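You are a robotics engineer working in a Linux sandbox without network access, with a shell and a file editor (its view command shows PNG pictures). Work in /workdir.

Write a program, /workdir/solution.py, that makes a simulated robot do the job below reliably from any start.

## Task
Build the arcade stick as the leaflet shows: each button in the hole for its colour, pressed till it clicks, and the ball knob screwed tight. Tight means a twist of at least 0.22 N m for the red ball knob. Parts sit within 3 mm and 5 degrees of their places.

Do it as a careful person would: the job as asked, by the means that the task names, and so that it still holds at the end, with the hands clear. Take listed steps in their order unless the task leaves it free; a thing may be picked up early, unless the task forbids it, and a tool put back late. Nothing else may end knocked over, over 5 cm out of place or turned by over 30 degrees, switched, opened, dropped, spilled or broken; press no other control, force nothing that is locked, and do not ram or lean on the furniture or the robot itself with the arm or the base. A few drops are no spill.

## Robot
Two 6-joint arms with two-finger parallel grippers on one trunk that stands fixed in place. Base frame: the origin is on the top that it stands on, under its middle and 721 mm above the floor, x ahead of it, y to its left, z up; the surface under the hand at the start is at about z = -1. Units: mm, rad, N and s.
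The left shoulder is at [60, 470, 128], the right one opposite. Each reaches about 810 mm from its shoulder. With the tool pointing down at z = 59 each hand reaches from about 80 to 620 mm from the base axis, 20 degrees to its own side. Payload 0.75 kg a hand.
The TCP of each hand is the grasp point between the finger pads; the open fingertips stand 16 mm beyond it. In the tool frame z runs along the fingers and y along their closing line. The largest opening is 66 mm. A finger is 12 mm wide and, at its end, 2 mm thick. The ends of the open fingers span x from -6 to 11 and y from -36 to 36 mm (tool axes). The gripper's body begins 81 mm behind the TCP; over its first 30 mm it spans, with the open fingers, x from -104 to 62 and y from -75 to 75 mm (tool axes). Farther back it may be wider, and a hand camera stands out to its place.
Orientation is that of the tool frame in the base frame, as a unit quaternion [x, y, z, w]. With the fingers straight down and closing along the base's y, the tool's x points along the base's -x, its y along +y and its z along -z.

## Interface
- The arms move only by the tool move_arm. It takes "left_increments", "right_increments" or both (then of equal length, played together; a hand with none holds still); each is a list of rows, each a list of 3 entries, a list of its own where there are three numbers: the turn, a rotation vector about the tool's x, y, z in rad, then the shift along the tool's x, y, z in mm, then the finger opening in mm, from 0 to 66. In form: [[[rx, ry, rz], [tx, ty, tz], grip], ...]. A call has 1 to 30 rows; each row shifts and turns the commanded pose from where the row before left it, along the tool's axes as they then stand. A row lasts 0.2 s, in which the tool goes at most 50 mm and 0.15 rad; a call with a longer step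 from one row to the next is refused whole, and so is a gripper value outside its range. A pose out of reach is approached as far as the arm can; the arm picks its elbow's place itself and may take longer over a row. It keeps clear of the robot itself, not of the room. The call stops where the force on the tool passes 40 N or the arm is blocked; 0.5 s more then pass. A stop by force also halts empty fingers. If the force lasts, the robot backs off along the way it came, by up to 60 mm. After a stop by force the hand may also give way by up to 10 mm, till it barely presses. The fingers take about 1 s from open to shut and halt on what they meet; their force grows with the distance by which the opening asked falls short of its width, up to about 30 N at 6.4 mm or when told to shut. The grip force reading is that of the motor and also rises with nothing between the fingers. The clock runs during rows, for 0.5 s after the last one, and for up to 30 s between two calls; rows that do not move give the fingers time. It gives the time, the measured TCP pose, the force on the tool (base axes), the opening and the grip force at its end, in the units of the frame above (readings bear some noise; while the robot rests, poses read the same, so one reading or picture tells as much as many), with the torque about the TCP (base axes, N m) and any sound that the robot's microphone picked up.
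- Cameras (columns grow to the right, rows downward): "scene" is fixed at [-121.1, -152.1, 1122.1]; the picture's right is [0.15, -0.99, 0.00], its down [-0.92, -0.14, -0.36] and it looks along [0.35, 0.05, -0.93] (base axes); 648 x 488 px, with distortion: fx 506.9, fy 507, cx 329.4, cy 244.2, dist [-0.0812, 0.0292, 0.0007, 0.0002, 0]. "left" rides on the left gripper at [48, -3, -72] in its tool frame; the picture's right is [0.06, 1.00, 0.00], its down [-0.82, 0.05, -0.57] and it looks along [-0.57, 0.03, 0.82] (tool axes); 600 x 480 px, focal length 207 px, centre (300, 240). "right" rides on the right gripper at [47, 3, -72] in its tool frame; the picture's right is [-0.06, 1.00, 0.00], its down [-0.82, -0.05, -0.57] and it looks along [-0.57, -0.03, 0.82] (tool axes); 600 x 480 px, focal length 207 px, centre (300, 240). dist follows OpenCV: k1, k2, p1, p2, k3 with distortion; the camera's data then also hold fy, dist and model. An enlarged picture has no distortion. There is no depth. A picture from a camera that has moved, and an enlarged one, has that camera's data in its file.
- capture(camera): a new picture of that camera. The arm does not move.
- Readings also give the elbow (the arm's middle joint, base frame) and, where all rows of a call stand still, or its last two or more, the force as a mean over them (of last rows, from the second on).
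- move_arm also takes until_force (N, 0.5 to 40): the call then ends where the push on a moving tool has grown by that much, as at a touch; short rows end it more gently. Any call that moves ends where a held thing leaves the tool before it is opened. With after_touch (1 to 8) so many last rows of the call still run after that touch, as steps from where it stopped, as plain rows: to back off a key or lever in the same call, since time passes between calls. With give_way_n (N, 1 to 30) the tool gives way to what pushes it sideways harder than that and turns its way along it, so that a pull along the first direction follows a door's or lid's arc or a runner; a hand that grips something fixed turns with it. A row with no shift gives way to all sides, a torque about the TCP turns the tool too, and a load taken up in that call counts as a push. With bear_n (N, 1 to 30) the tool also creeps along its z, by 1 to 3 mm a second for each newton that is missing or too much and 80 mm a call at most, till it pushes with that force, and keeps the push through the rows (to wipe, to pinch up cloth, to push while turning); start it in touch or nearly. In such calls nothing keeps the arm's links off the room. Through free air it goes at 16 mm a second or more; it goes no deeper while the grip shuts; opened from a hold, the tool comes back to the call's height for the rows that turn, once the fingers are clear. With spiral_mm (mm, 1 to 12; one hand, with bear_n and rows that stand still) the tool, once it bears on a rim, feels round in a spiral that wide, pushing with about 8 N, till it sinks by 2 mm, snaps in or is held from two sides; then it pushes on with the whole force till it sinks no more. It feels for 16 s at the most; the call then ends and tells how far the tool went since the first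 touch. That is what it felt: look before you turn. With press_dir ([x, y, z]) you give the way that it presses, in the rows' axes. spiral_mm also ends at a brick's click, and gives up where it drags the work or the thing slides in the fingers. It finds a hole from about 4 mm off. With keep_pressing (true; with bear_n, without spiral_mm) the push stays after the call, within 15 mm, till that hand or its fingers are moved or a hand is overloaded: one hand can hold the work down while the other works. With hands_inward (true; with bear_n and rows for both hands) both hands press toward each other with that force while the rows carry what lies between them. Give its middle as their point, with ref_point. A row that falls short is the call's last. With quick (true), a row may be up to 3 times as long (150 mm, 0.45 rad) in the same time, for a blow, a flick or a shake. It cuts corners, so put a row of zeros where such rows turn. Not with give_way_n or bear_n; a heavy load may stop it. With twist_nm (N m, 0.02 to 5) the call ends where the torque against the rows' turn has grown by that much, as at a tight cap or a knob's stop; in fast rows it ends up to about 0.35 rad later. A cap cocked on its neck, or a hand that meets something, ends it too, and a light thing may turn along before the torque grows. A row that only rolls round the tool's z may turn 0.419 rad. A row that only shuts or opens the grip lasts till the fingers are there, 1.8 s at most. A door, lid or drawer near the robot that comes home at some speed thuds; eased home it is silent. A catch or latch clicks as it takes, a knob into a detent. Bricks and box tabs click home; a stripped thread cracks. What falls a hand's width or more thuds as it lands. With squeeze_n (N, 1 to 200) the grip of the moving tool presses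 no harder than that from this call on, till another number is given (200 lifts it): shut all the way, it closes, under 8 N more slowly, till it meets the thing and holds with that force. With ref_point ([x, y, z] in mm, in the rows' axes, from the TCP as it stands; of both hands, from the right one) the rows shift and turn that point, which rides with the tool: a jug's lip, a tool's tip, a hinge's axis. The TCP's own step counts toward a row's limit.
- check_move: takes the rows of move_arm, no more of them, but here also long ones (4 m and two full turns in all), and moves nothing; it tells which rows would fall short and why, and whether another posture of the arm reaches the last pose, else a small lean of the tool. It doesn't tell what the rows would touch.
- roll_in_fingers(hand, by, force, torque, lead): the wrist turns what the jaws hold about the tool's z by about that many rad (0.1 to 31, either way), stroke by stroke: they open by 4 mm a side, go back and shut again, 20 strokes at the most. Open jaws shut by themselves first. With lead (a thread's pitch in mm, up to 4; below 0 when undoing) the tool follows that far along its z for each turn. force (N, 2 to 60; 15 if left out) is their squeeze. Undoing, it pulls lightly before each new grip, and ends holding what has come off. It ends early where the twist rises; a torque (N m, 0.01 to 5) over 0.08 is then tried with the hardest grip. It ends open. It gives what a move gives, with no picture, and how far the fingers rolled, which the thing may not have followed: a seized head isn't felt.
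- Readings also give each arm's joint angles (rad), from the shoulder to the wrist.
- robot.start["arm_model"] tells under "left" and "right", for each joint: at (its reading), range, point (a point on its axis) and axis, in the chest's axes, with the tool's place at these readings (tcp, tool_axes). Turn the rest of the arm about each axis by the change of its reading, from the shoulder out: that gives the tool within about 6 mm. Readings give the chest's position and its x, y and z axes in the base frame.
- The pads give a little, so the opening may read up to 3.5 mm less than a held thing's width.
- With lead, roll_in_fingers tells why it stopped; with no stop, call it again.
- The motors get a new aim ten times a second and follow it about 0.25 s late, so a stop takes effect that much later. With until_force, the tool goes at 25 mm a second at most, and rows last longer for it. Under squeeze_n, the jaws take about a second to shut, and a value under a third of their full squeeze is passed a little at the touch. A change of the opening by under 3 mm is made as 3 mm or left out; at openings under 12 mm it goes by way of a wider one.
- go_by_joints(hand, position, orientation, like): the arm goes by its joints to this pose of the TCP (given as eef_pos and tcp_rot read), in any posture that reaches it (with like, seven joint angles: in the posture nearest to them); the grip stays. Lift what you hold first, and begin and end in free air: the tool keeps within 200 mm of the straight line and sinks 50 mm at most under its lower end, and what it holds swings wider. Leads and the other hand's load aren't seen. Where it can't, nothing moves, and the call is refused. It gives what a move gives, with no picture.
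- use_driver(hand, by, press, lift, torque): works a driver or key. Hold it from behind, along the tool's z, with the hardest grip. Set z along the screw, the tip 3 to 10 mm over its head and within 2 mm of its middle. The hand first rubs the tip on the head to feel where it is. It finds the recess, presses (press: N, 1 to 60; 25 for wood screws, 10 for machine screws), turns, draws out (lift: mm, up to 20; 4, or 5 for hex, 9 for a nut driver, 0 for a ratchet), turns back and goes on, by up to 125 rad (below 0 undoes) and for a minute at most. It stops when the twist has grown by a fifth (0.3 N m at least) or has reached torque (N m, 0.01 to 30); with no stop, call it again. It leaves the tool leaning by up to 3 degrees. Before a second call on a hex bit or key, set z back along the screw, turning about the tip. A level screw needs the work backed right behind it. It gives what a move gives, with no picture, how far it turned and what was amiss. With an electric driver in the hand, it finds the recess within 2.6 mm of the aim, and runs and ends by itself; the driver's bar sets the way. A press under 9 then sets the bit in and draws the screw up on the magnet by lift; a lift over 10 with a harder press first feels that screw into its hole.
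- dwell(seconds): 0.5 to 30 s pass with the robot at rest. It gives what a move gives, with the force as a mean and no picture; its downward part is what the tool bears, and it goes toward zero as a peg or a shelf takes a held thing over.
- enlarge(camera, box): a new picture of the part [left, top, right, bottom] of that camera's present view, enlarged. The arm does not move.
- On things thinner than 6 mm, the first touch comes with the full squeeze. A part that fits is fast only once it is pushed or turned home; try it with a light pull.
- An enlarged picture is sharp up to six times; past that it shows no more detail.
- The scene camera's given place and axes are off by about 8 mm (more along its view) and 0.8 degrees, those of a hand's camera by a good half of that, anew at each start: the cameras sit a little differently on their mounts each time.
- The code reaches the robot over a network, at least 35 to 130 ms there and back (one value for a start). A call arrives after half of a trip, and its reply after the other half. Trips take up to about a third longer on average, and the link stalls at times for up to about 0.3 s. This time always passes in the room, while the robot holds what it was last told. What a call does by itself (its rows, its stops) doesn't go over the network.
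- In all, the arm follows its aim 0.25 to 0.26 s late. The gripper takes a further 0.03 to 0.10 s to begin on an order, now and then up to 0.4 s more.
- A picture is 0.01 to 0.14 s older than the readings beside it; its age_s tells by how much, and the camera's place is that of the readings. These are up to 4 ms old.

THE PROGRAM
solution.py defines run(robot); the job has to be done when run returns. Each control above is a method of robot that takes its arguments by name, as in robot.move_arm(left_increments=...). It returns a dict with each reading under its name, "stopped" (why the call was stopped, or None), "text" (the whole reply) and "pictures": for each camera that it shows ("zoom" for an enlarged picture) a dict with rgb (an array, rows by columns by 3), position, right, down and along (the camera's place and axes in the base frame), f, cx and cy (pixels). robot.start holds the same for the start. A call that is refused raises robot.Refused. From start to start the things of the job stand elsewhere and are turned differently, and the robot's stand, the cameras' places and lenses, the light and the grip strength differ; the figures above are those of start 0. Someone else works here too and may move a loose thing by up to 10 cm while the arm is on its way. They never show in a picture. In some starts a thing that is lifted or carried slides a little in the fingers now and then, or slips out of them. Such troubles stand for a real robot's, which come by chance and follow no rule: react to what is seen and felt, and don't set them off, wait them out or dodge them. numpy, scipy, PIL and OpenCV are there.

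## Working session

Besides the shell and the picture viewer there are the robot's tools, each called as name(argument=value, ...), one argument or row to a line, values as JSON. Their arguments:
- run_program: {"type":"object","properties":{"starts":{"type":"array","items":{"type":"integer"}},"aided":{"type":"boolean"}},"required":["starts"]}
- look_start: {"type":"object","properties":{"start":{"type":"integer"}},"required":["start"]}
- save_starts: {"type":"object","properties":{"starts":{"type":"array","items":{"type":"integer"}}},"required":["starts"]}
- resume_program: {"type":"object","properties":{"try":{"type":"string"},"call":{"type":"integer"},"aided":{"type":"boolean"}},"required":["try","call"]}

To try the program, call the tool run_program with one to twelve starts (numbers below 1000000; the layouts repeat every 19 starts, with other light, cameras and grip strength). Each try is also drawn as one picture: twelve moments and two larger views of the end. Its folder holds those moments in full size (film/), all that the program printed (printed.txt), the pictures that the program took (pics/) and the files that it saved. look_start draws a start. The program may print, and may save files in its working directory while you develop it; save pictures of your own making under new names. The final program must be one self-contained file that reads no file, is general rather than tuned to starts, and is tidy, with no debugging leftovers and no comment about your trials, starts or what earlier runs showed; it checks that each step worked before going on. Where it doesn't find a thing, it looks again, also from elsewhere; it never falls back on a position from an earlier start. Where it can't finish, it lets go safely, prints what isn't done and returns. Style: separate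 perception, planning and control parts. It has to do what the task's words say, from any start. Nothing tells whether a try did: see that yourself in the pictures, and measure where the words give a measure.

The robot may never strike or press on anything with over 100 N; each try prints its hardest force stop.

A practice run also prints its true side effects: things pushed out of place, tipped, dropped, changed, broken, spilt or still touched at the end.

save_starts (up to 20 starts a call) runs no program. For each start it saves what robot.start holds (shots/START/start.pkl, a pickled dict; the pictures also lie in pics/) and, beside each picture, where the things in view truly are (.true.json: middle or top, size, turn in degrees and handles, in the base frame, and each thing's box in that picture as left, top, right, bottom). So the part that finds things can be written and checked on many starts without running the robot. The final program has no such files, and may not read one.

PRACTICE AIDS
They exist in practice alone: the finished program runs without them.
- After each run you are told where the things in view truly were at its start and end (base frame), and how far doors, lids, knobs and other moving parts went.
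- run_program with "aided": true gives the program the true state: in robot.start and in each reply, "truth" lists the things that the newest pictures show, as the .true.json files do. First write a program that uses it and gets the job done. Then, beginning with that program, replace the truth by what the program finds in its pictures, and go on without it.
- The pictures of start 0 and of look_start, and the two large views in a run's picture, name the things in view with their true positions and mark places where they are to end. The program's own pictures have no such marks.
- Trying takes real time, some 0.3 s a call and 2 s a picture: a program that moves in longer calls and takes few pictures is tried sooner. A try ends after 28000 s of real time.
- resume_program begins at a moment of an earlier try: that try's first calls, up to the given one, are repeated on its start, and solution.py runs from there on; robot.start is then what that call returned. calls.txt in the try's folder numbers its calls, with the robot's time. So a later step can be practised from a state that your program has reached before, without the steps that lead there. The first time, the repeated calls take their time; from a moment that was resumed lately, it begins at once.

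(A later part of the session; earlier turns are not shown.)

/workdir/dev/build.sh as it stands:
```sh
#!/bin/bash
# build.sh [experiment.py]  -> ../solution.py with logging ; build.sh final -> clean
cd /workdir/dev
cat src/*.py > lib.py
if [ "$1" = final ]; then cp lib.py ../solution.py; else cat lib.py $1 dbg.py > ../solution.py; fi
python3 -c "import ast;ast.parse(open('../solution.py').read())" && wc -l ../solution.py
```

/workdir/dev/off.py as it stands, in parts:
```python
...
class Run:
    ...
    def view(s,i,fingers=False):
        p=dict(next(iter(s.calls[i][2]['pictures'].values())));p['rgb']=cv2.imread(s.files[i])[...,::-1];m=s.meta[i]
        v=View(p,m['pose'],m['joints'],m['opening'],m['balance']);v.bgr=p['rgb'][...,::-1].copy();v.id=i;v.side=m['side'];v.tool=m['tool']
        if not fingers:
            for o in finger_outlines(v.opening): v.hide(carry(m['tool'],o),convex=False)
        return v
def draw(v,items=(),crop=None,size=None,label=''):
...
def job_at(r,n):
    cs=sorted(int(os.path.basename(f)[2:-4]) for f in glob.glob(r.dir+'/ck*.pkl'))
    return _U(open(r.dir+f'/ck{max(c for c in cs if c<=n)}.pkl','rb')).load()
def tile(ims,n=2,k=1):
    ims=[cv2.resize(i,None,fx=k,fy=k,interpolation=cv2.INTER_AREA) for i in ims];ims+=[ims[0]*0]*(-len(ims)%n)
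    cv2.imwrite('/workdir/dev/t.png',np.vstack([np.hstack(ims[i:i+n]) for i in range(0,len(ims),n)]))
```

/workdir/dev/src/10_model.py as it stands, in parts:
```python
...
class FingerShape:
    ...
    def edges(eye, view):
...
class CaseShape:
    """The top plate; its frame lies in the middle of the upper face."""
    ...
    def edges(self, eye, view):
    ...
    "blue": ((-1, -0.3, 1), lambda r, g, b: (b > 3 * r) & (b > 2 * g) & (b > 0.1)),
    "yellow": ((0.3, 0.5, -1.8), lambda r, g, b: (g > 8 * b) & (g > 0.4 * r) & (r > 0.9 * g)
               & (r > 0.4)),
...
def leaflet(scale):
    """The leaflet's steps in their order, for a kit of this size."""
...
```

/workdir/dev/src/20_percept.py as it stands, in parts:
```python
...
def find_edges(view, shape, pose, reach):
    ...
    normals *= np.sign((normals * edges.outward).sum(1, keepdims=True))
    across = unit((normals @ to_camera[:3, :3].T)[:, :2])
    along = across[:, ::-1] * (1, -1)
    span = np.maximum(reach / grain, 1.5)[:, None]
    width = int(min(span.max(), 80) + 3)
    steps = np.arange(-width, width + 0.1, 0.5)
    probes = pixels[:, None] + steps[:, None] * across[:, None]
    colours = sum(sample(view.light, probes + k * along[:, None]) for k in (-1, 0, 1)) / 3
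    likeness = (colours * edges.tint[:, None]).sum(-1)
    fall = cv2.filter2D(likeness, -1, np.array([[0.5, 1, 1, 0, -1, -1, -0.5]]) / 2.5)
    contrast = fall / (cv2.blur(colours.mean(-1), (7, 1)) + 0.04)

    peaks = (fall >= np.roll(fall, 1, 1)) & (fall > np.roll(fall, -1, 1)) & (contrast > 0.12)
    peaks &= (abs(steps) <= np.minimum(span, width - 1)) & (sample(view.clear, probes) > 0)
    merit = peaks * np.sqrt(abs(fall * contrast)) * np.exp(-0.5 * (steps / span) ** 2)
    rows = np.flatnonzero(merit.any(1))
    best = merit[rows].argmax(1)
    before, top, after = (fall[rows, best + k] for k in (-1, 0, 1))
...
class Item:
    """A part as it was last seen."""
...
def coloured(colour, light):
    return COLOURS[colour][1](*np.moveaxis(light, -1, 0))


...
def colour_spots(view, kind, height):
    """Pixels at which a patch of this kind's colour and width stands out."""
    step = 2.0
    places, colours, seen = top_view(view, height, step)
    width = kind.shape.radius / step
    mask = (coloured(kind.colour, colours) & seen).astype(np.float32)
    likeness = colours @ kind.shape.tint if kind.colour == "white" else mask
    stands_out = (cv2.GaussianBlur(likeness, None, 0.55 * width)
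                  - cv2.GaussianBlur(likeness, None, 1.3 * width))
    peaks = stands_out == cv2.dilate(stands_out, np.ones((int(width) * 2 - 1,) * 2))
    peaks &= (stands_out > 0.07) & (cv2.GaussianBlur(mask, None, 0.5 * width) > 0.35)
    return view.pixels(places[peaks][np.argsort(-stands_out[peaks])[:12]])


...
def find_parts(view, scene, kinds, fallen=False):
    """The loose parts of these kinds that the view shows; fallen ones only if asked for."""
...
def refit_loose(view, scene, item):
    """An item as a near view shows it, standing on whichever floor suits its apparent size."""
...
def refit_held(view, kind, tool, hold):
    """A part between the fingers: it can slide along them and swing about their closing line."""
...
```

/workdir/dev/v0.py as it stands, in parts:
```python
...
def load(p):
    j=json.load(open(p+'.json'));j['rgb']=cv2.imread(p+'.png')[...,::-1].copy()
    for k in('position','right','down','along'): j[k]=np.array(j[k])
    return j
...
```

```bash
cd /workdir/dev; W=130 ./lg 019 0 45| grep -v "relax"; W=130 ./lg 019 46 999 "spin|ball|^[0-9]* \[|case|Err|line"
```

```text
2 move l [166,311,54] err [1.3,1,0.1] F [-0,-0,3]  
3 loose 3 1.0 d [0.1,1.6,1.2] over board 0.6
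4 move l [166,312,38] err [1.6,0.1,1.4] F [0,-1,4]  
5 down 7.7 err [1.2,0.5,7.3] F [0,-1,4]  
6 down 7.3 err [-0.7,-0.1,-0.2] F [-0,-0,3]  
7 open 0.0 30.4 12.0  
8 move l [165,311,57] err [0.3,-0.4,1.9] F [0,-1,-6]  
9 held 9 0.98 waist [-0.4,-0,3.4] tilt [-0,-0] open 30.3
10 move l [214,63,121] err [-0.9,-1,-0] F [-2,7,-2] foot [-1,-0.9,62.9] 
11 held 11 0.83 waist [-0.4,0,3.5] tilt [-0,-0] open 30.3
12 case 12 (167,154,[0.1,-0.4,0.1,-0.3,0.5,-1.2])
13 down 5.8 err [0.1,-2.1,15.5] F [0,-1,3] foot [0.1,-2.1,60.9] 
14 down 5.2 err [-0.5,-0.3,9.5] F [1,-1,2] foot [-0.5,-0.3,54.9] 
15 down 4.7 err [0.2,0.2,4.8] F [0,-0,1] foot [0.2,0.2,50.2] 
16 down 4.8 err [-0,0.8,0.8] F [0,-1,2] foot [-0,0.8,46.2] 
17 down 4.2 err [0.3,0.3,3.8] F [1,-1,2] foot [0.3,0.3,41.7] 
18 down 3.8 err [0.3,-0,-0.6] F [2,-2,3] foot [0.3,-0,37.3] 
19 open 48.0 48.5 0.0 foot [0,0.4,36.2] 
20 ball [0.26,0.08,37.37] 0.87 [(-87,0)]
21 move l [215,64,105] err [0.3,-0.2,-0.7] F [1,-2,-2] foot [0.1,0.5,50] 
22 spin -2.3770001393594864 2.4 [1,-2,-3] -0.02 5.2 48.5 foot [-0.1,1,50.9] 
23 down 4.5 err [0.2,-0.9,12] F [0,-1,3] foot [0.1,-0.8,49.4] 
24 down 6.0 err [0.1,-0.5,6.3] F [0,-1,4] foot [0,-0.4,43.7] 
25 down 6.3 err [-0.2,0.5,-0.1] F [1,-1,2] foot [-0.3,0.6,37.2] 
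26 open 0.0 28.6 12.9 foot [0.2,0.5,35] 
27 push 6 F [0.4,-0.5,4.9] foot [0.2,0.5,35] 
28 push 6 F [1.8,-3.3,7.9] foot [0.1,1,33] 
29 spin 4.8 -2.4 [1,-2,4] 0.04 -3.4 27.4 foot [-0.6,0.6,29.2] 
31 open 48.0 48.3 0.0 foot [-0.6,1.1,29.3] 
32 ball [0.12,0.13,37.06] 1.0 [(-2,0)]
33 move l [214,64,95] err [-0.8,0.1,-0.2] F [0,-0,-4] foot [-1.5,1.2,40.1] 
34 spin -4.8049998419518705 2.4 [0,-1,-3] -0.03 6.6 48.3 foot [-0.5,1.3,41.5] 
35 down 4.4 err [-0.3,0.2,3.3] F [1,0,3] foot [-0.4,0.5,40.4] 
36 down 3.3 err [0.3,-0.4,0.5] F [1,-0,2] foot [0.2,-0.2,37.6] 
37 open 0.0 28.7 12.8 foot [-0.1,-0.2,35.9] 
38 push 6 F [-0.7,1.1,6.6] foot [-0.1,-0.2,35.7] 
39 push 6 F [1,-0.3,8.6] foot [0.1,0.5,31] 
40 spin 4.8 -2.4 [2,-5,5] 0.03 -2.9 27.0 foot [0.1,0.4,28.8] 
42 open 48.0 48.1 0.1 foot [0.3,0.5,28.8] 
43 ball [0.2,0.06,36.2] 1.0 [(77,0)]
44 move l [216,64,93] err [0.8,0.7,-1.9] F [-1,-0,-5] foot [1,1.2,37.9] 
45 spin -4.807000106233312 2.4 [1,-3,-2] -0.03 8.6 48.1 foot [1.7,-0.5,42.3] 
51 spin 4.8 -2.39 [1,-2,5] 0.07 -7.5 27.0 foot [0.1,0.8,28.2] 
54 ball [0.3,0.28,35.64] 1.0 [(167,0)]
56 spin -4.790999961286717 2.39 [2,-6,-1] -0.02 11.9 48.1 foot [0.1,0.1,42.4] 
62 spin 4.8 -2.4 [1,-2,6] 0.02 -3.2 27.2 foot [-0.6,1.3,28] 
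65 ball [0.11,0.2,34.63] 1.0 [(-103,0)]
67 spin -4.805000167566531 2.39 [0,-1,-3] -0.03 13.0 48.3 foot [0.1,1.1,42.3] 
73 spin 4.8 -2.4 [1,-2,3] 0.04 -6.2 27.9 foot [0.3,0.6,30.1] 
76 ball [0.27,0.12,34.05] 1.0 [(-13,0)]
78 spin -4.802999807872817 2.4 [0,-1,-3] 0.01 2.9 47.8 foot [0.6,1.3,42.6] 
85 spin 4.8 -2.4 [1,-3,3] 0.05 0.4 26.7 foot [-0.3,1.5,24.3] 
88 ball [0.28,0.39,33.26] 1.0 [(77,0)]
90 spin -4.796000034133931 2.4 [0,-0,-3] -0.01 6.0 47.8 foot [0.1,1.7,39.7] 
95 spin 0.3 2.1 [-0,-2,8] 0.02 2.1 28.1 foot [-0.9,-0.2,30.1] 
96 spin 0.3 1.81 [-2,3,9] 0.04 -4.0 27.9 foot [-1.2,0.1,29.9] 
97 spin 0.3 1.5 [-2,3,6] 0.06 -1.1 27.9 foot [-1.5,0.5,29.8] 
98 spin 0.3 1.2 [-1,3,6] 0.04 0.9 27.9 foot [-1.6,1,29.7] 
99 spin 0.3 0.91 [-2,6,6] 0.08 -6.0 27.9 foot [-1.3,1.6,29.8] 
100 spin 0.3 0.61 [-2,5,6] 0.05 -3.9 27.9 foot [-1.1,1.9,29.6] 
101 spin 0.3 0.31 [-2,4,5] 0.03 -4.8 27.9 foot [-0.8,2.1,29] 
102 spin 0.3 0.01 [0,1,6] 0.15 -7.7 27.7 foot [-0.5,2.1,28.5] 
103 spin 0.3 -0.29 [-0,0,3] 0.15 -11.5 28.1 foot [-0.2,1.8,27.7] 
104 spin 0.3 -0.59 [0,1,1] 0.16 -4.4 27.0 foot [-0.4,1.9,26.1] 
105 spin 0.3 -0.89 [1,-3,1] 0.1 -2.2 27.5 foot [-0.8,0.7,25.4] 
106 spin 0.3 -1.18 [2,-2,1] 0.19 -15.1 27.0 foot [0,1.7,24.6] 
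107 spin 0.07 -1.26 [1,-0,-0] 0.18 -12.1 26.9 foot [0.2,1.9,24.6] 
109 [0.14,0.16]
110 spin 0.07 -1.32 [1,-0,0] 0.22 -18.1 27.0 foot [0.5,1.9,24.4] 
112 [0.19,0.17]
113 spin 0.07 -1.4 [1,-0,-0] 0.15 -9.0 27.4 foot [-0,1.6,24.4] 
115 [0.14,0.1]
117 spin 0.07 -1.45 [1,-2,0] 0.39 -27.0 27.0 foot [-0,1.6,24.4] 
119 [0.33,0.27]
120 spin 0.07 -1.54 [-0,1,-0] 0.1 -6.0 26.9 foot [-0.7,1.2,24.4] 
122 [0.07,0.05]
123 spin 0.07 -1.59 [-2,1,-0] 0.36 -24.0 26.5 foot [-1.4,1.1,24.1] 
125 [0.27,0.26]
126 spin 0.07 -1.66 [-3,1,-0] 0.47 -31.0 26.5 foot [-1.7,1.1,24] 
128 [0.36,0.32]
129 spin 0.07 -1.72 [-2,1,0] 0.48 -34.0 26.5 foot [-1.8,1.2,24] 
131 [0.4,0.33]
132 spin 0.07 -1.79 [-2,1,0] 0.54 -33.0 26.5 foot [-1.9,1.3,24] 
134 [0.44,0.39]
135 spin 0.07 -1.86 [-2,1,0] 0.64 -40.0 26.5 foot [-2,1.4,24] 
137 [0.52,0.41]
138 spin 0.07 -1.92 [-2,1,-0] 0.66 -44.0 26.5 foot [-2,1.5,23.9] 
140 [0.57,0.48]
141 spin 0.07 -2.02 [-3,4,0] 0.15 -16.0 26.5 foot [-3.2,1.9,24.2] 
143 [0.15,0.15]
144 spin 0.07 -2.09 [-5,6,0] 0.34 -16.0 26.4 foot [-4.4,2.2,23.9] 
146 [0.33,0.28]
147 spin 0.07 -2.16 [-5,6,0] 0.42 -20.0 26.2 foot [-4.8,2.8,23.8] 
149 [0.26,0.28]
152 ball [0.47,-0.07,33.05] 1.0 [(-87,0)]
154 case 154 (162,139,[0.3,0.6,-0.1,0.9,-0.2,-1.5])
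```

```bash
cd /workdir/dev
python3 - <<'EOF'
p='src/20_percept.py';s=open(p).read()
s=s.replace('''    likeness = (colours * edges.tint[:, None]).sum(-1)
''','''    by_hue = edges.tint.sum(1) == 0
    colours[by_hue] /= colours[by_hue].mean(-1, keepdims=True) + 0.1
    likeness = (colours * edges.tint[:, None]).sum(-1)
''')
s=s.replace('''    mask = (coloured(kind.colour, colours) & seen).astype(np.float32)
    offsets = np.dstack''','''    around = cv2.morphologyEx(colours[..., 1], cv2.MORPH_CLOSE, np.ones((25, 25)))
    mask = (coloured(kind.colour, colours) & seen & (colours[..., 1] < 0.6 * around)).astype(np.float32)
    offsets = np.dstack''')
open(p,'w').write(s)
p='src/10_model.py';s=open(p).read()
s=s.replace('"yellow": ((0.3, 0.5, -1.8),','"yellow": ((0.25, 0.75, -1),')
open(p,'w').write(s)
EOF
./build.sh; cat > q8.py <<'EOF'
from off import *
import time
r=Run(sys.argv[1]+'*');pat=sys.argv[2]
for n in r.notes:
    if n[0] not in('loose','held','parts'): continue
    j=job_at(r,n[1]);K={s.kind.name:s.kind for s in leaflet(j.scene.scale)}
    if n[0]=='parts':
        if n[1]>475: continue
        t=time.time();its=find_parts(r.view(n[1]),j.scene,list(K.values()));print(n[1],round(time.time()-t,1),[(i.kind.name.replace(' button',''),int(i.pose[2,3]),round(float(i.merit),2)) for i in its]);continue
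    name,pose,m=n[2][0]
    if pat not in name: continue
    v=r.view(n[1])
    it=refit_loose(v,j.scene,Item(K[name],n[5])) if n[0]=='loose' else refit_held(v,K[name],n[4],n[5])
    print(n[0],n[1],round(m,2),round(it.merit,2),(it.pose-pose)[:3,3])
EOF
python3 q8.py 014 yellow; python3 - <<'EOF'
import json,glob,numpy as np
P={}
for f in glob.glob('/workdir/shots/*/pics/*scene*.true.json')+glob.glob('/workdir/shots/*/pics/*left*.true.json')+glob.glob('/workdir/shots/*/pics/*right*.true.json'):
    d=json.load(open(f));d=d if isinstance(d,list) else d.get('things',d)
    for t in d: P.setdefault(t['name'].split()[0],[]).append(t['centre'][:2])
for k,v in P.items(): print(k,np.min(v,0),np.max(v,0))
EOF
```

```text
1651 ../solution.py
46 2.6 [('small black', 1, 1.0), ('dust washer', 8, 0.97), ('ball knob', -4, 0.95), ('shaft sleeve', 2, 0.8), ('small white', 2, 0.78)]
48 3.2 [('small black', 2, 1.0), ('ball knob', 2, 1.0), ('small white', -4, 0.89), ('wrist rest', 2, 0.88), ('shaft sleeve', -4, 0.86), ('small black', -4, 0.64)]
186 2.3 [('large blue', 4, 1.0), ('large blue', 4, 0.95), ('large yellow', 6, 0.93), ('large green', 4, 0.88)]
188 3.3 [('large green', 4, 1.0), ('large blue', -2, 0.99), ('large blue', 4, 0.97), ('large red', 5, 0.94), ('large red', 4, 0.93), ('large green', 3, 0.9), ('large yellow', 4, 0.71), ('large yellow', 4, 0.64)]
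loose 229 1.0 1.0 [-0.16 -0.27  0.97]
loose 231 0.53 0.83 [-0.23 -0.81  4.11]
loose 233 1.0 1.0 [-0.1  -0.12  0.51]
loose 235 0.89 0.87 [-0.06 -0.07  0.14]
held 242 0.98 0.86 [-0.21 -0.15  0.53]
held 244 0.98 1.0 [-0.11 -0.29  0.59]
429 2.1 [('large yellow', 4, 0.74)]
431 2.5 [('large yellow', 3, 0.65), ('small black', -3, 0.61)]
loose 433 1.0 0.99 [-0.14 -0.31  1.  ]
loose 435 0.53 0.89 [-0.26 -0.81  4.08]
437 2.2 [('large yellow', 5, 0.97)]
439 2.6 [('large yellow', 4, 0.65)]
loose 441 1.0 1.0 [-0.13 -0.2   0.64]
loose 443 0.57 0.8 [-0.22 -0.79  4.07]
held 447 0.98 0.89 [-0.19 -0.19  0.39]
held 449 1.0 0.96 [-0.28 -0.28  0.74]
466 2.2 [('dust washer', 4, 0.98), ('ball knob', 3, 0.92), ('shaft sleeve', 3, 0.77)]
468 2.9 [('ball knob', 2, 1.0), ('dust washer', 3, 0.93), ('wrist rest', 2, 0.88), ('shaft sleeve', -3, 0.85)]
470 1.6 []
472 2.7 [('wrist rest', 2, 0.8)]
474 2.8 [('ball knob', 2, 1.0), ('shaft sleeve', 3, 1.0), ('dust washer', 3, 0.98), ('wrist rest', 2, 0.81)]
arcade [213. -60.] [348.  53.]
wrist [254. 250.] [397. 339.]
dust [196. 195.] [325. 301.]
shaft [184. 249.] [327. 353.]
small [ 86. 166.] [267. 429.]
large [  64. -423.] [ 460. -156.]
```

```bash
cd /workdir/dev; python3 - <<'EOF'
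p='src/20_percept.py';s=open(p).read()
s=s.replace('''    by_hue = edges.tint.sum(1) == 0
''','''    # A wide search on a coloured part goes by hue, so as not to end on an edge of its shading.
    by_hue = (edges.tint.max(1) > 0) & (edges.tint.sum(1) < 0) & (span[:, 0] > 7)
''')
open(p,'w').write(s)
p='src/10_model.py';s=open(p).read()
s=s.replace('"yellow": ((0.25, 0.75, -1),','"yellow": ((0.3, 0.5, -1.8),')
open(p,'w').write(s)
EOF
./build.sh; python3 q8.py 014 "" | grep "^loose\|^held" | awk '{printf "%s %s %s>%s; ", substr($1,1,1),$2,$3,$4}'
cat > sh.py <<'EOF'
from off import *
# sh.py RUN ids...  : draws logged fits
ims=[]
for a in sys.argv[1:]:
    if a.startswith('r'): r=Run(a[1:]+'*');continue
    i=int(a);v=r.view(i);ns=[n for n in r.notes if isinstance(n[1],int) and n[1]==i];its=[];lab=''
    for n in ns[-1:]:
        K={s.kind.name:s.kind for s in leaflet(n[3])}
        if n[0]=='case': its=[(CaseShape(n[3]),n[2])]
        else: its=[(K[k].shape,p) for k,p,m in n[2]];lab=str([round(float(m),2) for k,p,m in n[2]])
    ims.append(draw(v,its,label=lab))
tile(ims,3 if len(ims)>4 or len(ims)==3 else 2,.7 if len(ims)>4 or len(ims)==3 else 1)
EOF
python3 sh.py r014 529 531 535 537 508 513
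```

```text
1652 ../solution.py
l 50 0.95>0.95; l 52 0.94>0.94; h 56 0.83>0.83; h 58 0.93>0.93; l 74 0.83>0.83; l 76 0.87>0.87; h 79 0.91>0.91; h 81 0.78>0.78; l 101 0.98>0.98; l 103 0.99>0.99; h 107 0.97>0.97; h 109 0.95>0.95; l 129 0.97>0.97; l 131 0.96>0.96; h 134 0.93>0.93; h 136 0.84>0.84; l 143 0.99>0.99; l 145 0.87>0.87; h 153 0.93>0.93; h 155 0.95>0.95; h 166 0.95>0.95; l 190 0.99>0.99; l 192 0.97>0.97; h 196 1.0>0.98; h 198 0.93>0.95; h 209 1.0>1.0; l 229 1.0>1.0; l 231 0.53>0.91; l 233 1.0>1.0; l 235 0.89>0.89; h 242 0.98>0.98; h 244 0.98>0.98; l 264 0.85>0.85; l 266 0.95>0.91; h 274 0.98>0.98; h 276 1.0>1.0; h 287 1.0>1.0; l 307 0.85>0.92; l 309 0.89>0.87; h 317 1.0>0.95; h 319 1.0>1.0; l 339 0.91>0.91; l 341 0.97>0.95; h 346 1.0>1.0; h 348 1.0>1.0; l 368 0.88>0.89; l 370 0.91>0.88; h 378 0.97>0.93; h 380 0.98>0.98; l 397 0.99>0.99; l 399 0.99>0.99; h 407 0.98>0.98; h 409 0.97>0.97; l 433 1.0>1.0; l 435 0.53>0.93; l 441 1.0>1.0; l 443 0.57>0.91; h 447 0.98>0.98; h 449 1.0>1.0; l 506 0.94>0.94; l 508 0.94>0.94; h 511 0.98>0.98; h 513 1.0>1.0; l 529 0.96>0.96; l 531 0.94>0.94; h 535 0.82>0.82; h 537 0.56>0.56; l 553 1.0>1.0; l 555 1.0>1.0; h 559 1.0>1.0; h 561 0.81>0.83; 
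```

View /workdir/dev/t.png

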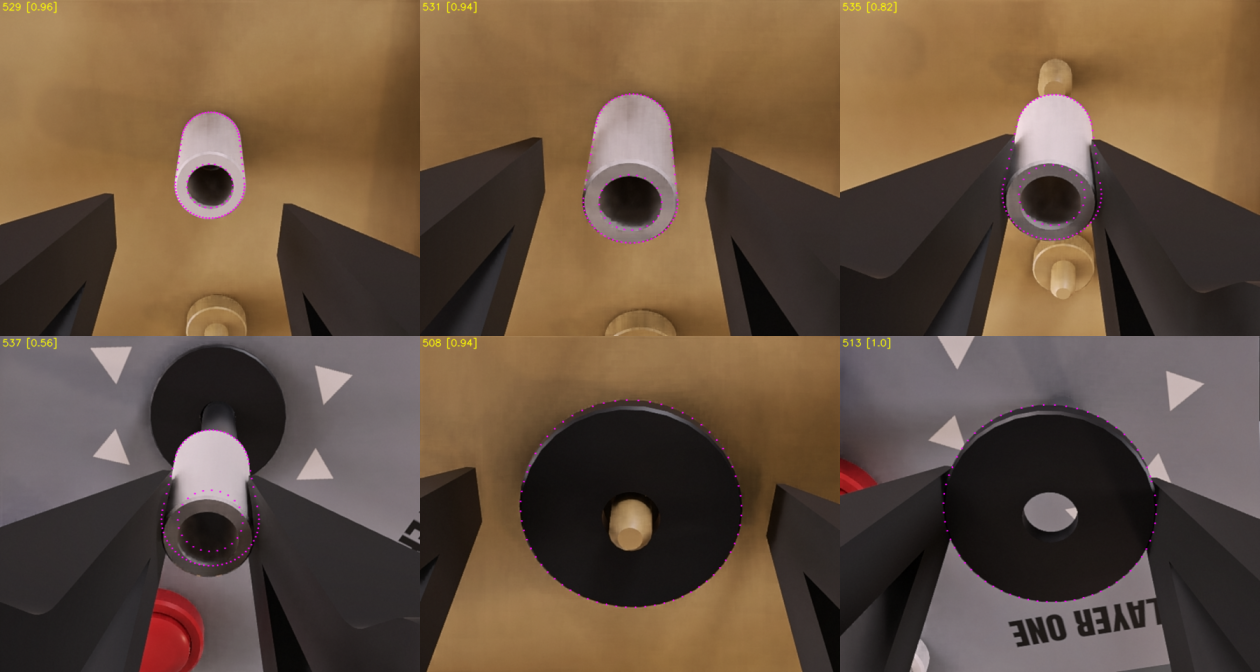

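```bash
cd /workdir/dev && wc -l src/*.py dbg.py && cat src/00_head.py src/10_model.py
```

```text
  124 src/00_head.py
  266 src/10_model.py
  473 src/20_percept.py
  186 src/30_plan.py
  192 src/40_control.py
  326 src/50_job.py
   85 dbg.py
 1652 total
"""Builds the arcade stick: twelve buttons, wrist rest, dust washer, sleeve and ball knob.

The file has five parts: geometry, the kit and the hand as models, perception, planning
and control; the job at its end ties them together. Units are mm, rad, N and s.
"""
import itertools
from dataclasses import dataclass, field

import cv2
import numpy as np
from scipy.optimize import least_squares
from scipy.spatial.transform import Rotation

inverse = np.linalg.inv
norm = np.linalg.norm
UP = np.array([0.0, 0.0, 1.0])


# ======================================================================================
# Geometry
# ======================================================================================

def rotation(vector):
    return cv2.Rodrigues(np.array(vector, float))[0]


def frame(shift=(0, 0, 0), turn=(0, 0, 0)):
    """A 4 x 4 pose from a shift and a rotation vector or matrix."""
    pose = np.eye(4)
    pose[:3, :3] = turn if np.ndim(turn) == 2 else rotation(turn)
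    pose[:3, 3] = shift
    return pose


def six(pose):
    """Shift and rotation vector of a pose."""
    return np.r_[pose[:3, 3], Rotation.from_matrix(pose[:3, :3]).as_rotvec()]


def carry(pose, points):
    return np.asarray(points, float) @ pose[:3, :3].T + pose[:3, 3]


def raised(pose, height):
    return frame(height * UP) @ pose


def at_height(pose, height):
    return raised(pose, height - pose[2, 3])


def unit(vectors):
    return vectors / (norm(vectors, axis=-1, keepdims=True) + 1e-12)


def wrapped(angle):
    return (angle + np.pi) % (2 * np.pi) - np.pi


def bearing(vector):
    return np.arctan2(vector[1], vector[0])


def tilt(pose):
    return np.arccos(np.clip(pose[2, 2], -1, 1))


def apart(first, second):
    """Level distance between two poses."""
    return norm(first[:2, 3] - second[:2, 3])


def between(first, second, share):
    turn = six(inverse(first) @ second)[3:]
    return frame(first[:3, 3] + share * (second[:3, 3] - first[:3, 3]),
                 first[:3, :3] @ rotation(share * turn))


def pointing_down(position, heading, lean=0.0):
    """A tool pose; the camera looks along the heading, and a lean swings the fingers that way."""
    turn = rotation(heading * UP) @ rotation([0, -lean, 0]) @ np.diag([-1.0, 1.0, -1.0])
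    return frame(position, turn)


class Chain:
    """Kinematics of one arm."""

    JOINTS = [0, 1, 3, 4, 5, 6]

    def __init__(self, model, chest):
        self.home = np.array(model["at"])[self.JOINTS]
        self.limits = np.array(model["range"])[self.JOINTS]
        self.points = np.array(model["point"])[self.JOINTS] + chest
        self.axes = unit(np.array(model["axis"])[self.JOINTS])
        self.tool = frame(np.array(model["tcp"]) + chest,
                          Rotation.from_matrix(np.array(model["tool_axes"]).T).as_matrix())
        self.shoulder = self.points[1]

    def solve(self, joints):
        """The tool's pose and the Jacobian at these joint angles."""
        link, axes, points = np.eye(4), np.empty((6, 3)), np.empty((6, 3))
        for i, (axis, point) in enumerate(zip(self.axes, self.points)):
            axes[i], points[i] = link[:3, :3] @ axis, carry(link, point)
            turn = rotation(axis * (joints[i] - self.home[i]))
            link = link @ frame(point - turn @ point, turn)
        tool = link @ self.tool
        return tool, np.vstack([np.cross(axes, tool[:3, 3] - points).T, axes.T])

    def pose_at(self, joints):
        return self.solve(joints)[0]

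    def joints_for(self, goal, guess):
        """Joint angles for a tool pose, elbow up and inside the limits, or None."""
        low, high = self.limits[:, 0] + 0.08, self.limits[:, 1] - 0.08
        low[2], low[4] = 0.25, 0.2
        joints = np.array(guess, float)
        for _ in range(25):
            tool, jacobian = self.solve(joints)
            error = np.r_[goal[:3, 3] - tool[:3, 3], six(goal @ inverse(tool))[3:]]
            if norm(error[:3]) < 0.005 and norm(error[3:]) < 2e-5:
                return joints
            step = np.linalg.solve(jacobian, error)
            joints = np.clip(joints + step / max(1.0, abs(step).max() / 0.5), low, high)
        return None


# ======================================================================================
# Models of the kit and of the hand
# ======================================================================================
# The kit is drawn here at its nominal size; its true size is measured at each start.

DARK = np.array([-1.0, -1.0, -1.0]) / 3
SMALL_HOLES = [(u, 74) for u in (-12, 28, 68, 108)]
LARGE_HOLES = [(u, v - row) for row in (0, 44)
               for u, v in ((-18, 14), (24, 26), (66, 26), (108, 20))]
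HOLES = [(place, 11.75) for place in SMALL_HOLES] + [(place, 14.75) for place in LARGE_HOLES]
PLATE_HALF = (145.0, 100.0)
PLATE_THICKNESS = 4.8
CASE_HEIGHT = 48.0
BOARD_THICKNESS = 8.0
SHAFT = (-92, 0)
SHAFT_HEIGHT = 45.0
PINS = [(-5, -76), (95, -76)]
PIN_HEIGHT = 11.0
ARROWS = [carry(frame((*SHAFT, 0), k * np.pi / 4 * UP), [(29, -5.5, 0), (38.8, 0, 0), (29, 5.5, 0)])
          for k in range(8)]

# One finger in the tool frame, y counted outward from its pad, as its camera sees it.
FINGER_OUTLINE = np.array([(16.4, 19.6, -24), (8.7, 1.9, 16), (8.7, 0, 16), (-1.1, 0, 16),
                           (-16.1, 4, -24), (-35, 8, -70), (-60, 200, -70), (21, 200, -38),
                           (21, 40, -38)])
FINGERTIP = np.array([3.8, 0.0, 16.0])
WIDEST = 66.0


@dataclass
class Edges:
    """Points on outlines, their tangents, the way out, and the colour that falls going out."""

    points: np.ndarray
    tangents: np.ndarray
    outward: np.ndarray
    tint: np.ndarray

    @classmethod
    def of(cls, *columns):
        return cls(*(np.array(column, float).reshape(-1, 3)
                     for column in np.broadcast_arrays(*columns)))

    @classmethod
    def joined(cls, pieces):
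        return cls(*(np.vstack(column) for column in zip(*(vars(p).values() for p in pieces))))

    @classmethod
    def line(cls, start, end, outward, tint, count, trim=0.04):
        shares = np.linspace(trim, 1 - trim, count)[:, None]
        return cls.of(start + shares * (end - start), end - start, outward, tint)

    @classmethod
    def bore(cls, centre, radius, eye, depth=0.0, count=32):
        """The dark opening of a hole; a wall of the given depth shows on its far side."""
        angles = np.linspace(0, 2 * np.pi, count, endpoint=False)
        outward = np.c_[np.cos(angles), np.sin(angles), 0 * angles]
        points = centre + radius * outward
        points[((eye - points) * outward).sum(1) < 0, 2] -= depth
        return cls.of(points, np.cross(UP, outward), outward, DARK)

    def only(self, chosen):
        return Edges(*(column[chosen] for column in vars(self).values()))


def finger_outlines(opening):
    return [(FINGER_OUTLINE + (0, opening / 2, 0)) * (1, side, 1) for side in (-1, 1)]


class FingerShape:
    """Both fingers, in the tool frame."""

    @staticmethod
    def edges(eye, view):
        pieces = []
        for side, corners in zip((-1, 1), finger_outlines(view.opening)):
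            pieces += [Edges.line(corners[0], corners[1], (1, 0, 0), DARK, 30, 0.07),
                       Edges.line(corners[2], corners[3], (0, -side, 1), DARK, 12, 0.15),
                       Edges.line(corners[3], corners[4], (0, -side, 0), DARK, 30)]
        return Edges.joined(pieces)


class CaseShape:
    """The top plate; its frame lies in the middle of the upper face."""

    def __init__(self, scale):
        self.scale = scale

    def edges(self, eye, view):
        depth = PLATE_THICKNESS * self.scale
        pieces = [Edges.bore(np.r_[place, 0] * self.scale, radius * self.scale, eye, depth)
                  for place, radius in HOLES]
        for corners in np.array(ARROWS) * self.scale:
            for start, end in zip(corners, np.roll(corners, -1, 0)):
                pieces.append(Edges.line(start, end, np.cross(end - start, UP), -DARK, 4, 0.27))
        corners = np.array([(1, -1, 0), (1, 1, 0), (-1, 1, 0), (-1, -1, 0)]) * (*PLATE_HALF, 0)
        for start, end in zip(corners * self.scale, np.roll(corners, -1, 0) * self.scale):
            outward = np.cross(end - start, UP)
            drop = depth * UP * ((eye - start) @ outward > 0)
            pieces.append(Edges.line(start - drop, end - drop, outward, -DARK, 40))
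        return Edges.joined(pieces)


class RoundShape:
    """A turned part, given by (radius, height) from its foot up."""

    def __init__(self, profile, tint, bore=0.0):
        self.profile = np.array(profile, float)
        self.tint, self.bore = np.array(tint, float), bore
        self.radius, self.height = self.profile.max(0)

    def scaled(self, scale):
        return RoundShape(self.profile * scale, self.tint, self.bore * scale)

    def hull(self):
        angles = np.linspace(0, 2 * np.pi, 24, endpoint=False)
        return np.vstack([np.c_[r * np.cos(angles), r * np.sin(angles), z + 0 * angles]
                          for r, z in self.profile])

    def edges(self, eye, view):
        rings = np.vstack([(0, 0), self.profile, (0, self.height)])
        normals = unit(np.diff(rings, axis=0)[:, ::-1] * (1, -1))
        pieces = [self._rim(rings[i + 1], normals[i], normals[i + 1], eye)
                  for i in range(len(self.profile))]
        pieces += [self._flank(rings[i], rings[i + 1], normals[i], eye, side)
                   for i in range(1, len(self.profile)) for side in (-1, 1)]
        edges = Edges.joined(piece for piece in pieces if piece)
        edges = edges.only(self._against_background(edges.points, eye))
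        if self.bore and unit(eye)[2] > 0.5:
            edges = Edges.joined([edges, Edges.bore(self.height * UP, self.bore, eye, count=24)])
        return edges

    def _rim(self, ring, below, above, eye):
        angles = np.linspace(0, 2 * np.pi, 64, endpoint=False)
        radial = np.c_[np.cos(angles), np.sin(angles), 0 * angles]
        points, below, above = (r * radial + z * UP for r, z in (ring, below, above))
        turning = ((eye - points) * below).sum(1) * ((eye - points) * above).sum(1) < 0
        return Edges.of(points, np.cross(UP, radial), below + above, self.tint).only(turning)

    def _flank(self, lower, upper, normal, eye, side):
        reach = normal[0] * norm(eye[:2])
        offset = normal[0] * lower[0] - normal[1] * (eye[2] - lower[1])
        if abs(offset) >= abs(reach):
            return None
        angle = bearing(eye) + side * np.arccos(offset / reach)
        radial = np.array([np.cos(angle), np.sin(angle), 0])
        start, end, outward = (r * radial + z * UP for r, z in (lower, upper, normal))
        count = round(norm(np.cross(end - start, unit(eye - start))) / 1.2)
        return Edges.line(start, end, outward, self.tint, count, 0.5 / max(count, 1))

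    def _against_background(self, points, eye):
        rays = points[:, None] + np.arange(-40, 40, 0.8)[:, None] * unit(eye - points)[:, None]
        solid = np.interp(rays[..., 2], self.profile[:, 1], self.profile[:, 0])
        inside = ((norm(rays[..., :2], axis=-1) < solid - 0.1)
                  & (abs(rays[..., 2] - self.height / 2) < self.height / 2 - 0.1))
        return ~inside.any(1)


class BarShape:
    """The wrist rest: a bar along x with two holes."""

    def __init__(self, size, tint, spacing, bore):
        self.size, self.tint = np.array(size, float), np.array(tint, float)
        self.spacing, self.bore = spacing, bore
        self.radius, self.height = self.size[1] / 2, self.size[2]

    def scaled(self, scale):
        return BarShape(self.size * scale, self.tint, self.spacing * scale, self.bore * scale)

    def hull(self):
        return np.array(list(itertools.product((-0.5, 0.5), (-0.5, 0.5), (0, 1)))) * self.size

    def edges(self, eye, view):
        middle = self.height / 2 * UP
        faces = np.vstack([np.eye(3), -np.eye(3)])
        facing = ((eye - middle - faces * self.size / 2) * faces).sum(1) > 0
        pieces = [Edges.bore(np.array([side * self.spacing / 2, 0, self.height]), self.bore, eye,
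                             count=24) for side in (-1, 1)]
        for front, back in itertools.product(faces[facing], faces[~facing]):
            half = np.cross(front, back) * self.size / 2
            centre = middle + (front + back) * self.size / 2
            pieces.append(Edges.line(centre - half, centre + half, front + back, self.tint,
                                     int(norm(half) / 1.5)))
        return Edges.joined(pieces)


# Colours are in linear light, in units of the plate's grey. The tint is a mix of the channels
# that is higher on the part than round it; the rule tells the part's pixels.
COLOURS = {
    "red": ((0.5, -1.5, 0), lambda r, g, b: (r > 5 * g) & (r > 4 * b) & (r > 0.15)),
    "green": ((-1, 1, -0.5), lambda r, g, b: (g > 2 * r) & (g > 2 * b) & (g > 0.08)),
    "blue": ((-1, -0.3, 1), lambda r, g, b: (b > 3 * r) & (b > 2 * g) & (b > 0.1)),
    "yellow": ((0.3, 0.5, -1.8), lambda r, g, b: (g > 8 * b) & (g > 0.4 * r) & (r > 0.9 * g)
               & (r > 0.4)),
    "white": ((-0.3, 0, 1), lambda r, g, b: (r < 1.8 * b) & (b < 1.5 * r) & (b > 0.55)),
    "black": (DARK, lambda r, g, b: np.maximum(np.maximum(r, g), b) < 0.2),
    "brown": ((0.3, -1, 0), lambda r, g, b: (0.19 * r + 0.44 * b > 0.56 * g) & (r > 1.35 * g)
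              & (r < 5 * g) & (r > 0.12)),
}


@dataclass(eq=False)
class Kind:
    """A sort of part. Heights count from its foot."""

    name: str
    role: str
    colour: str
    shape: object
    side: str           # the arm on whose board it comes
    waist: float        # where the pads take it
    tips: float         # where the fingertips then are
    stand: float = 0.0  # how high it is held over its board


@dataclass(eq=False)
class Step:
    """A step of the leaflet. Heights are those of the part's foot over the plate."""

    kind: Kind
    place: np.ndarray
    entry: float
    seat: float


def button_profile(radius):
    return [(radius - 2.4, 0), (radius - 0.5, 3.1), (radius - 0.5, 20), (radius + 1.8, 20),
            (radius + 1.8, 27.6), (radius + 0.6, 28.7), (radius - 2.6, 28.7), (radius - 2.6, 31.2),
            (radius - 6.5, 32.6), (2, 33.2)]


def ball_profile(radius, middle):
    angles = np.linspace(np.arccos(middle / radius), np.pi - 0.1, 18)
    return np.c_[radius * np.sin(angles), middle - radius * np.cos(angles)]


def leaflet(scale):
    """The leaflet's steps in their order, for a kit of this size."""
    kinds = {}

    def step(name, role, colour, shape, side, heights, place, entry, seat):
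        kind = Kind(name, role, colour, shape.scaled(scale), side, *np.multiply(heights, scale))
        return Step(kinds.setdefault(name, kind), np.multiply(place, scale), entry * scale,
                    seat * scale)

    def turned(profile, colour, bore=0.0):
        return RoundShape(profile, COLOURS[colour][0], bore)

    small = ("white", "black", "black", "white")
    large = ("red", "yellow", "blue", "green", "blue", "green", "red", "yellow")
    rows = (("small", 12, "left", small, SMALL_HOLES), ("large", 15, "right", large, LARGE_HOLES))
    steps = [step(f"{size} {colour} button", "button", colour,
                  turned(button_profile(radius), colour), side, (25.5, 23), place, 0, -20)
             for size, radius, side, colours, places in rows
             for colour, place in zip(colours, places)]
    return steps + [
        step("wrist rest", "rest", "brown", BarShape((140, 30, 16), COLOURS["brown"][0], 100, 4.3),
             "left", (11, 5.5), np.mean(PINS, 0), PIN_HEIGHT, 0),
        step("dust washer", "washer", "black", turned([(19, 0), (19, 4)], "black"),
             "left", (2, -2, 7), SHAFT, SHAFT_HEIGHT, 0),
        step("shaft sleeve", "sleeve", "white", turned([(7.5, 0), (7.5, 30.4)], "white", 5),
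             "left", (24, 17), SHAFT, SHAFT_HEIGHT, 4),
        step("ball knob", "ball", "red", turned(ball_profile(17.5, 15), "red"),
             "left", (15, 4), SHAFT, SHAFT_HEIGHT, 34.4)]
```

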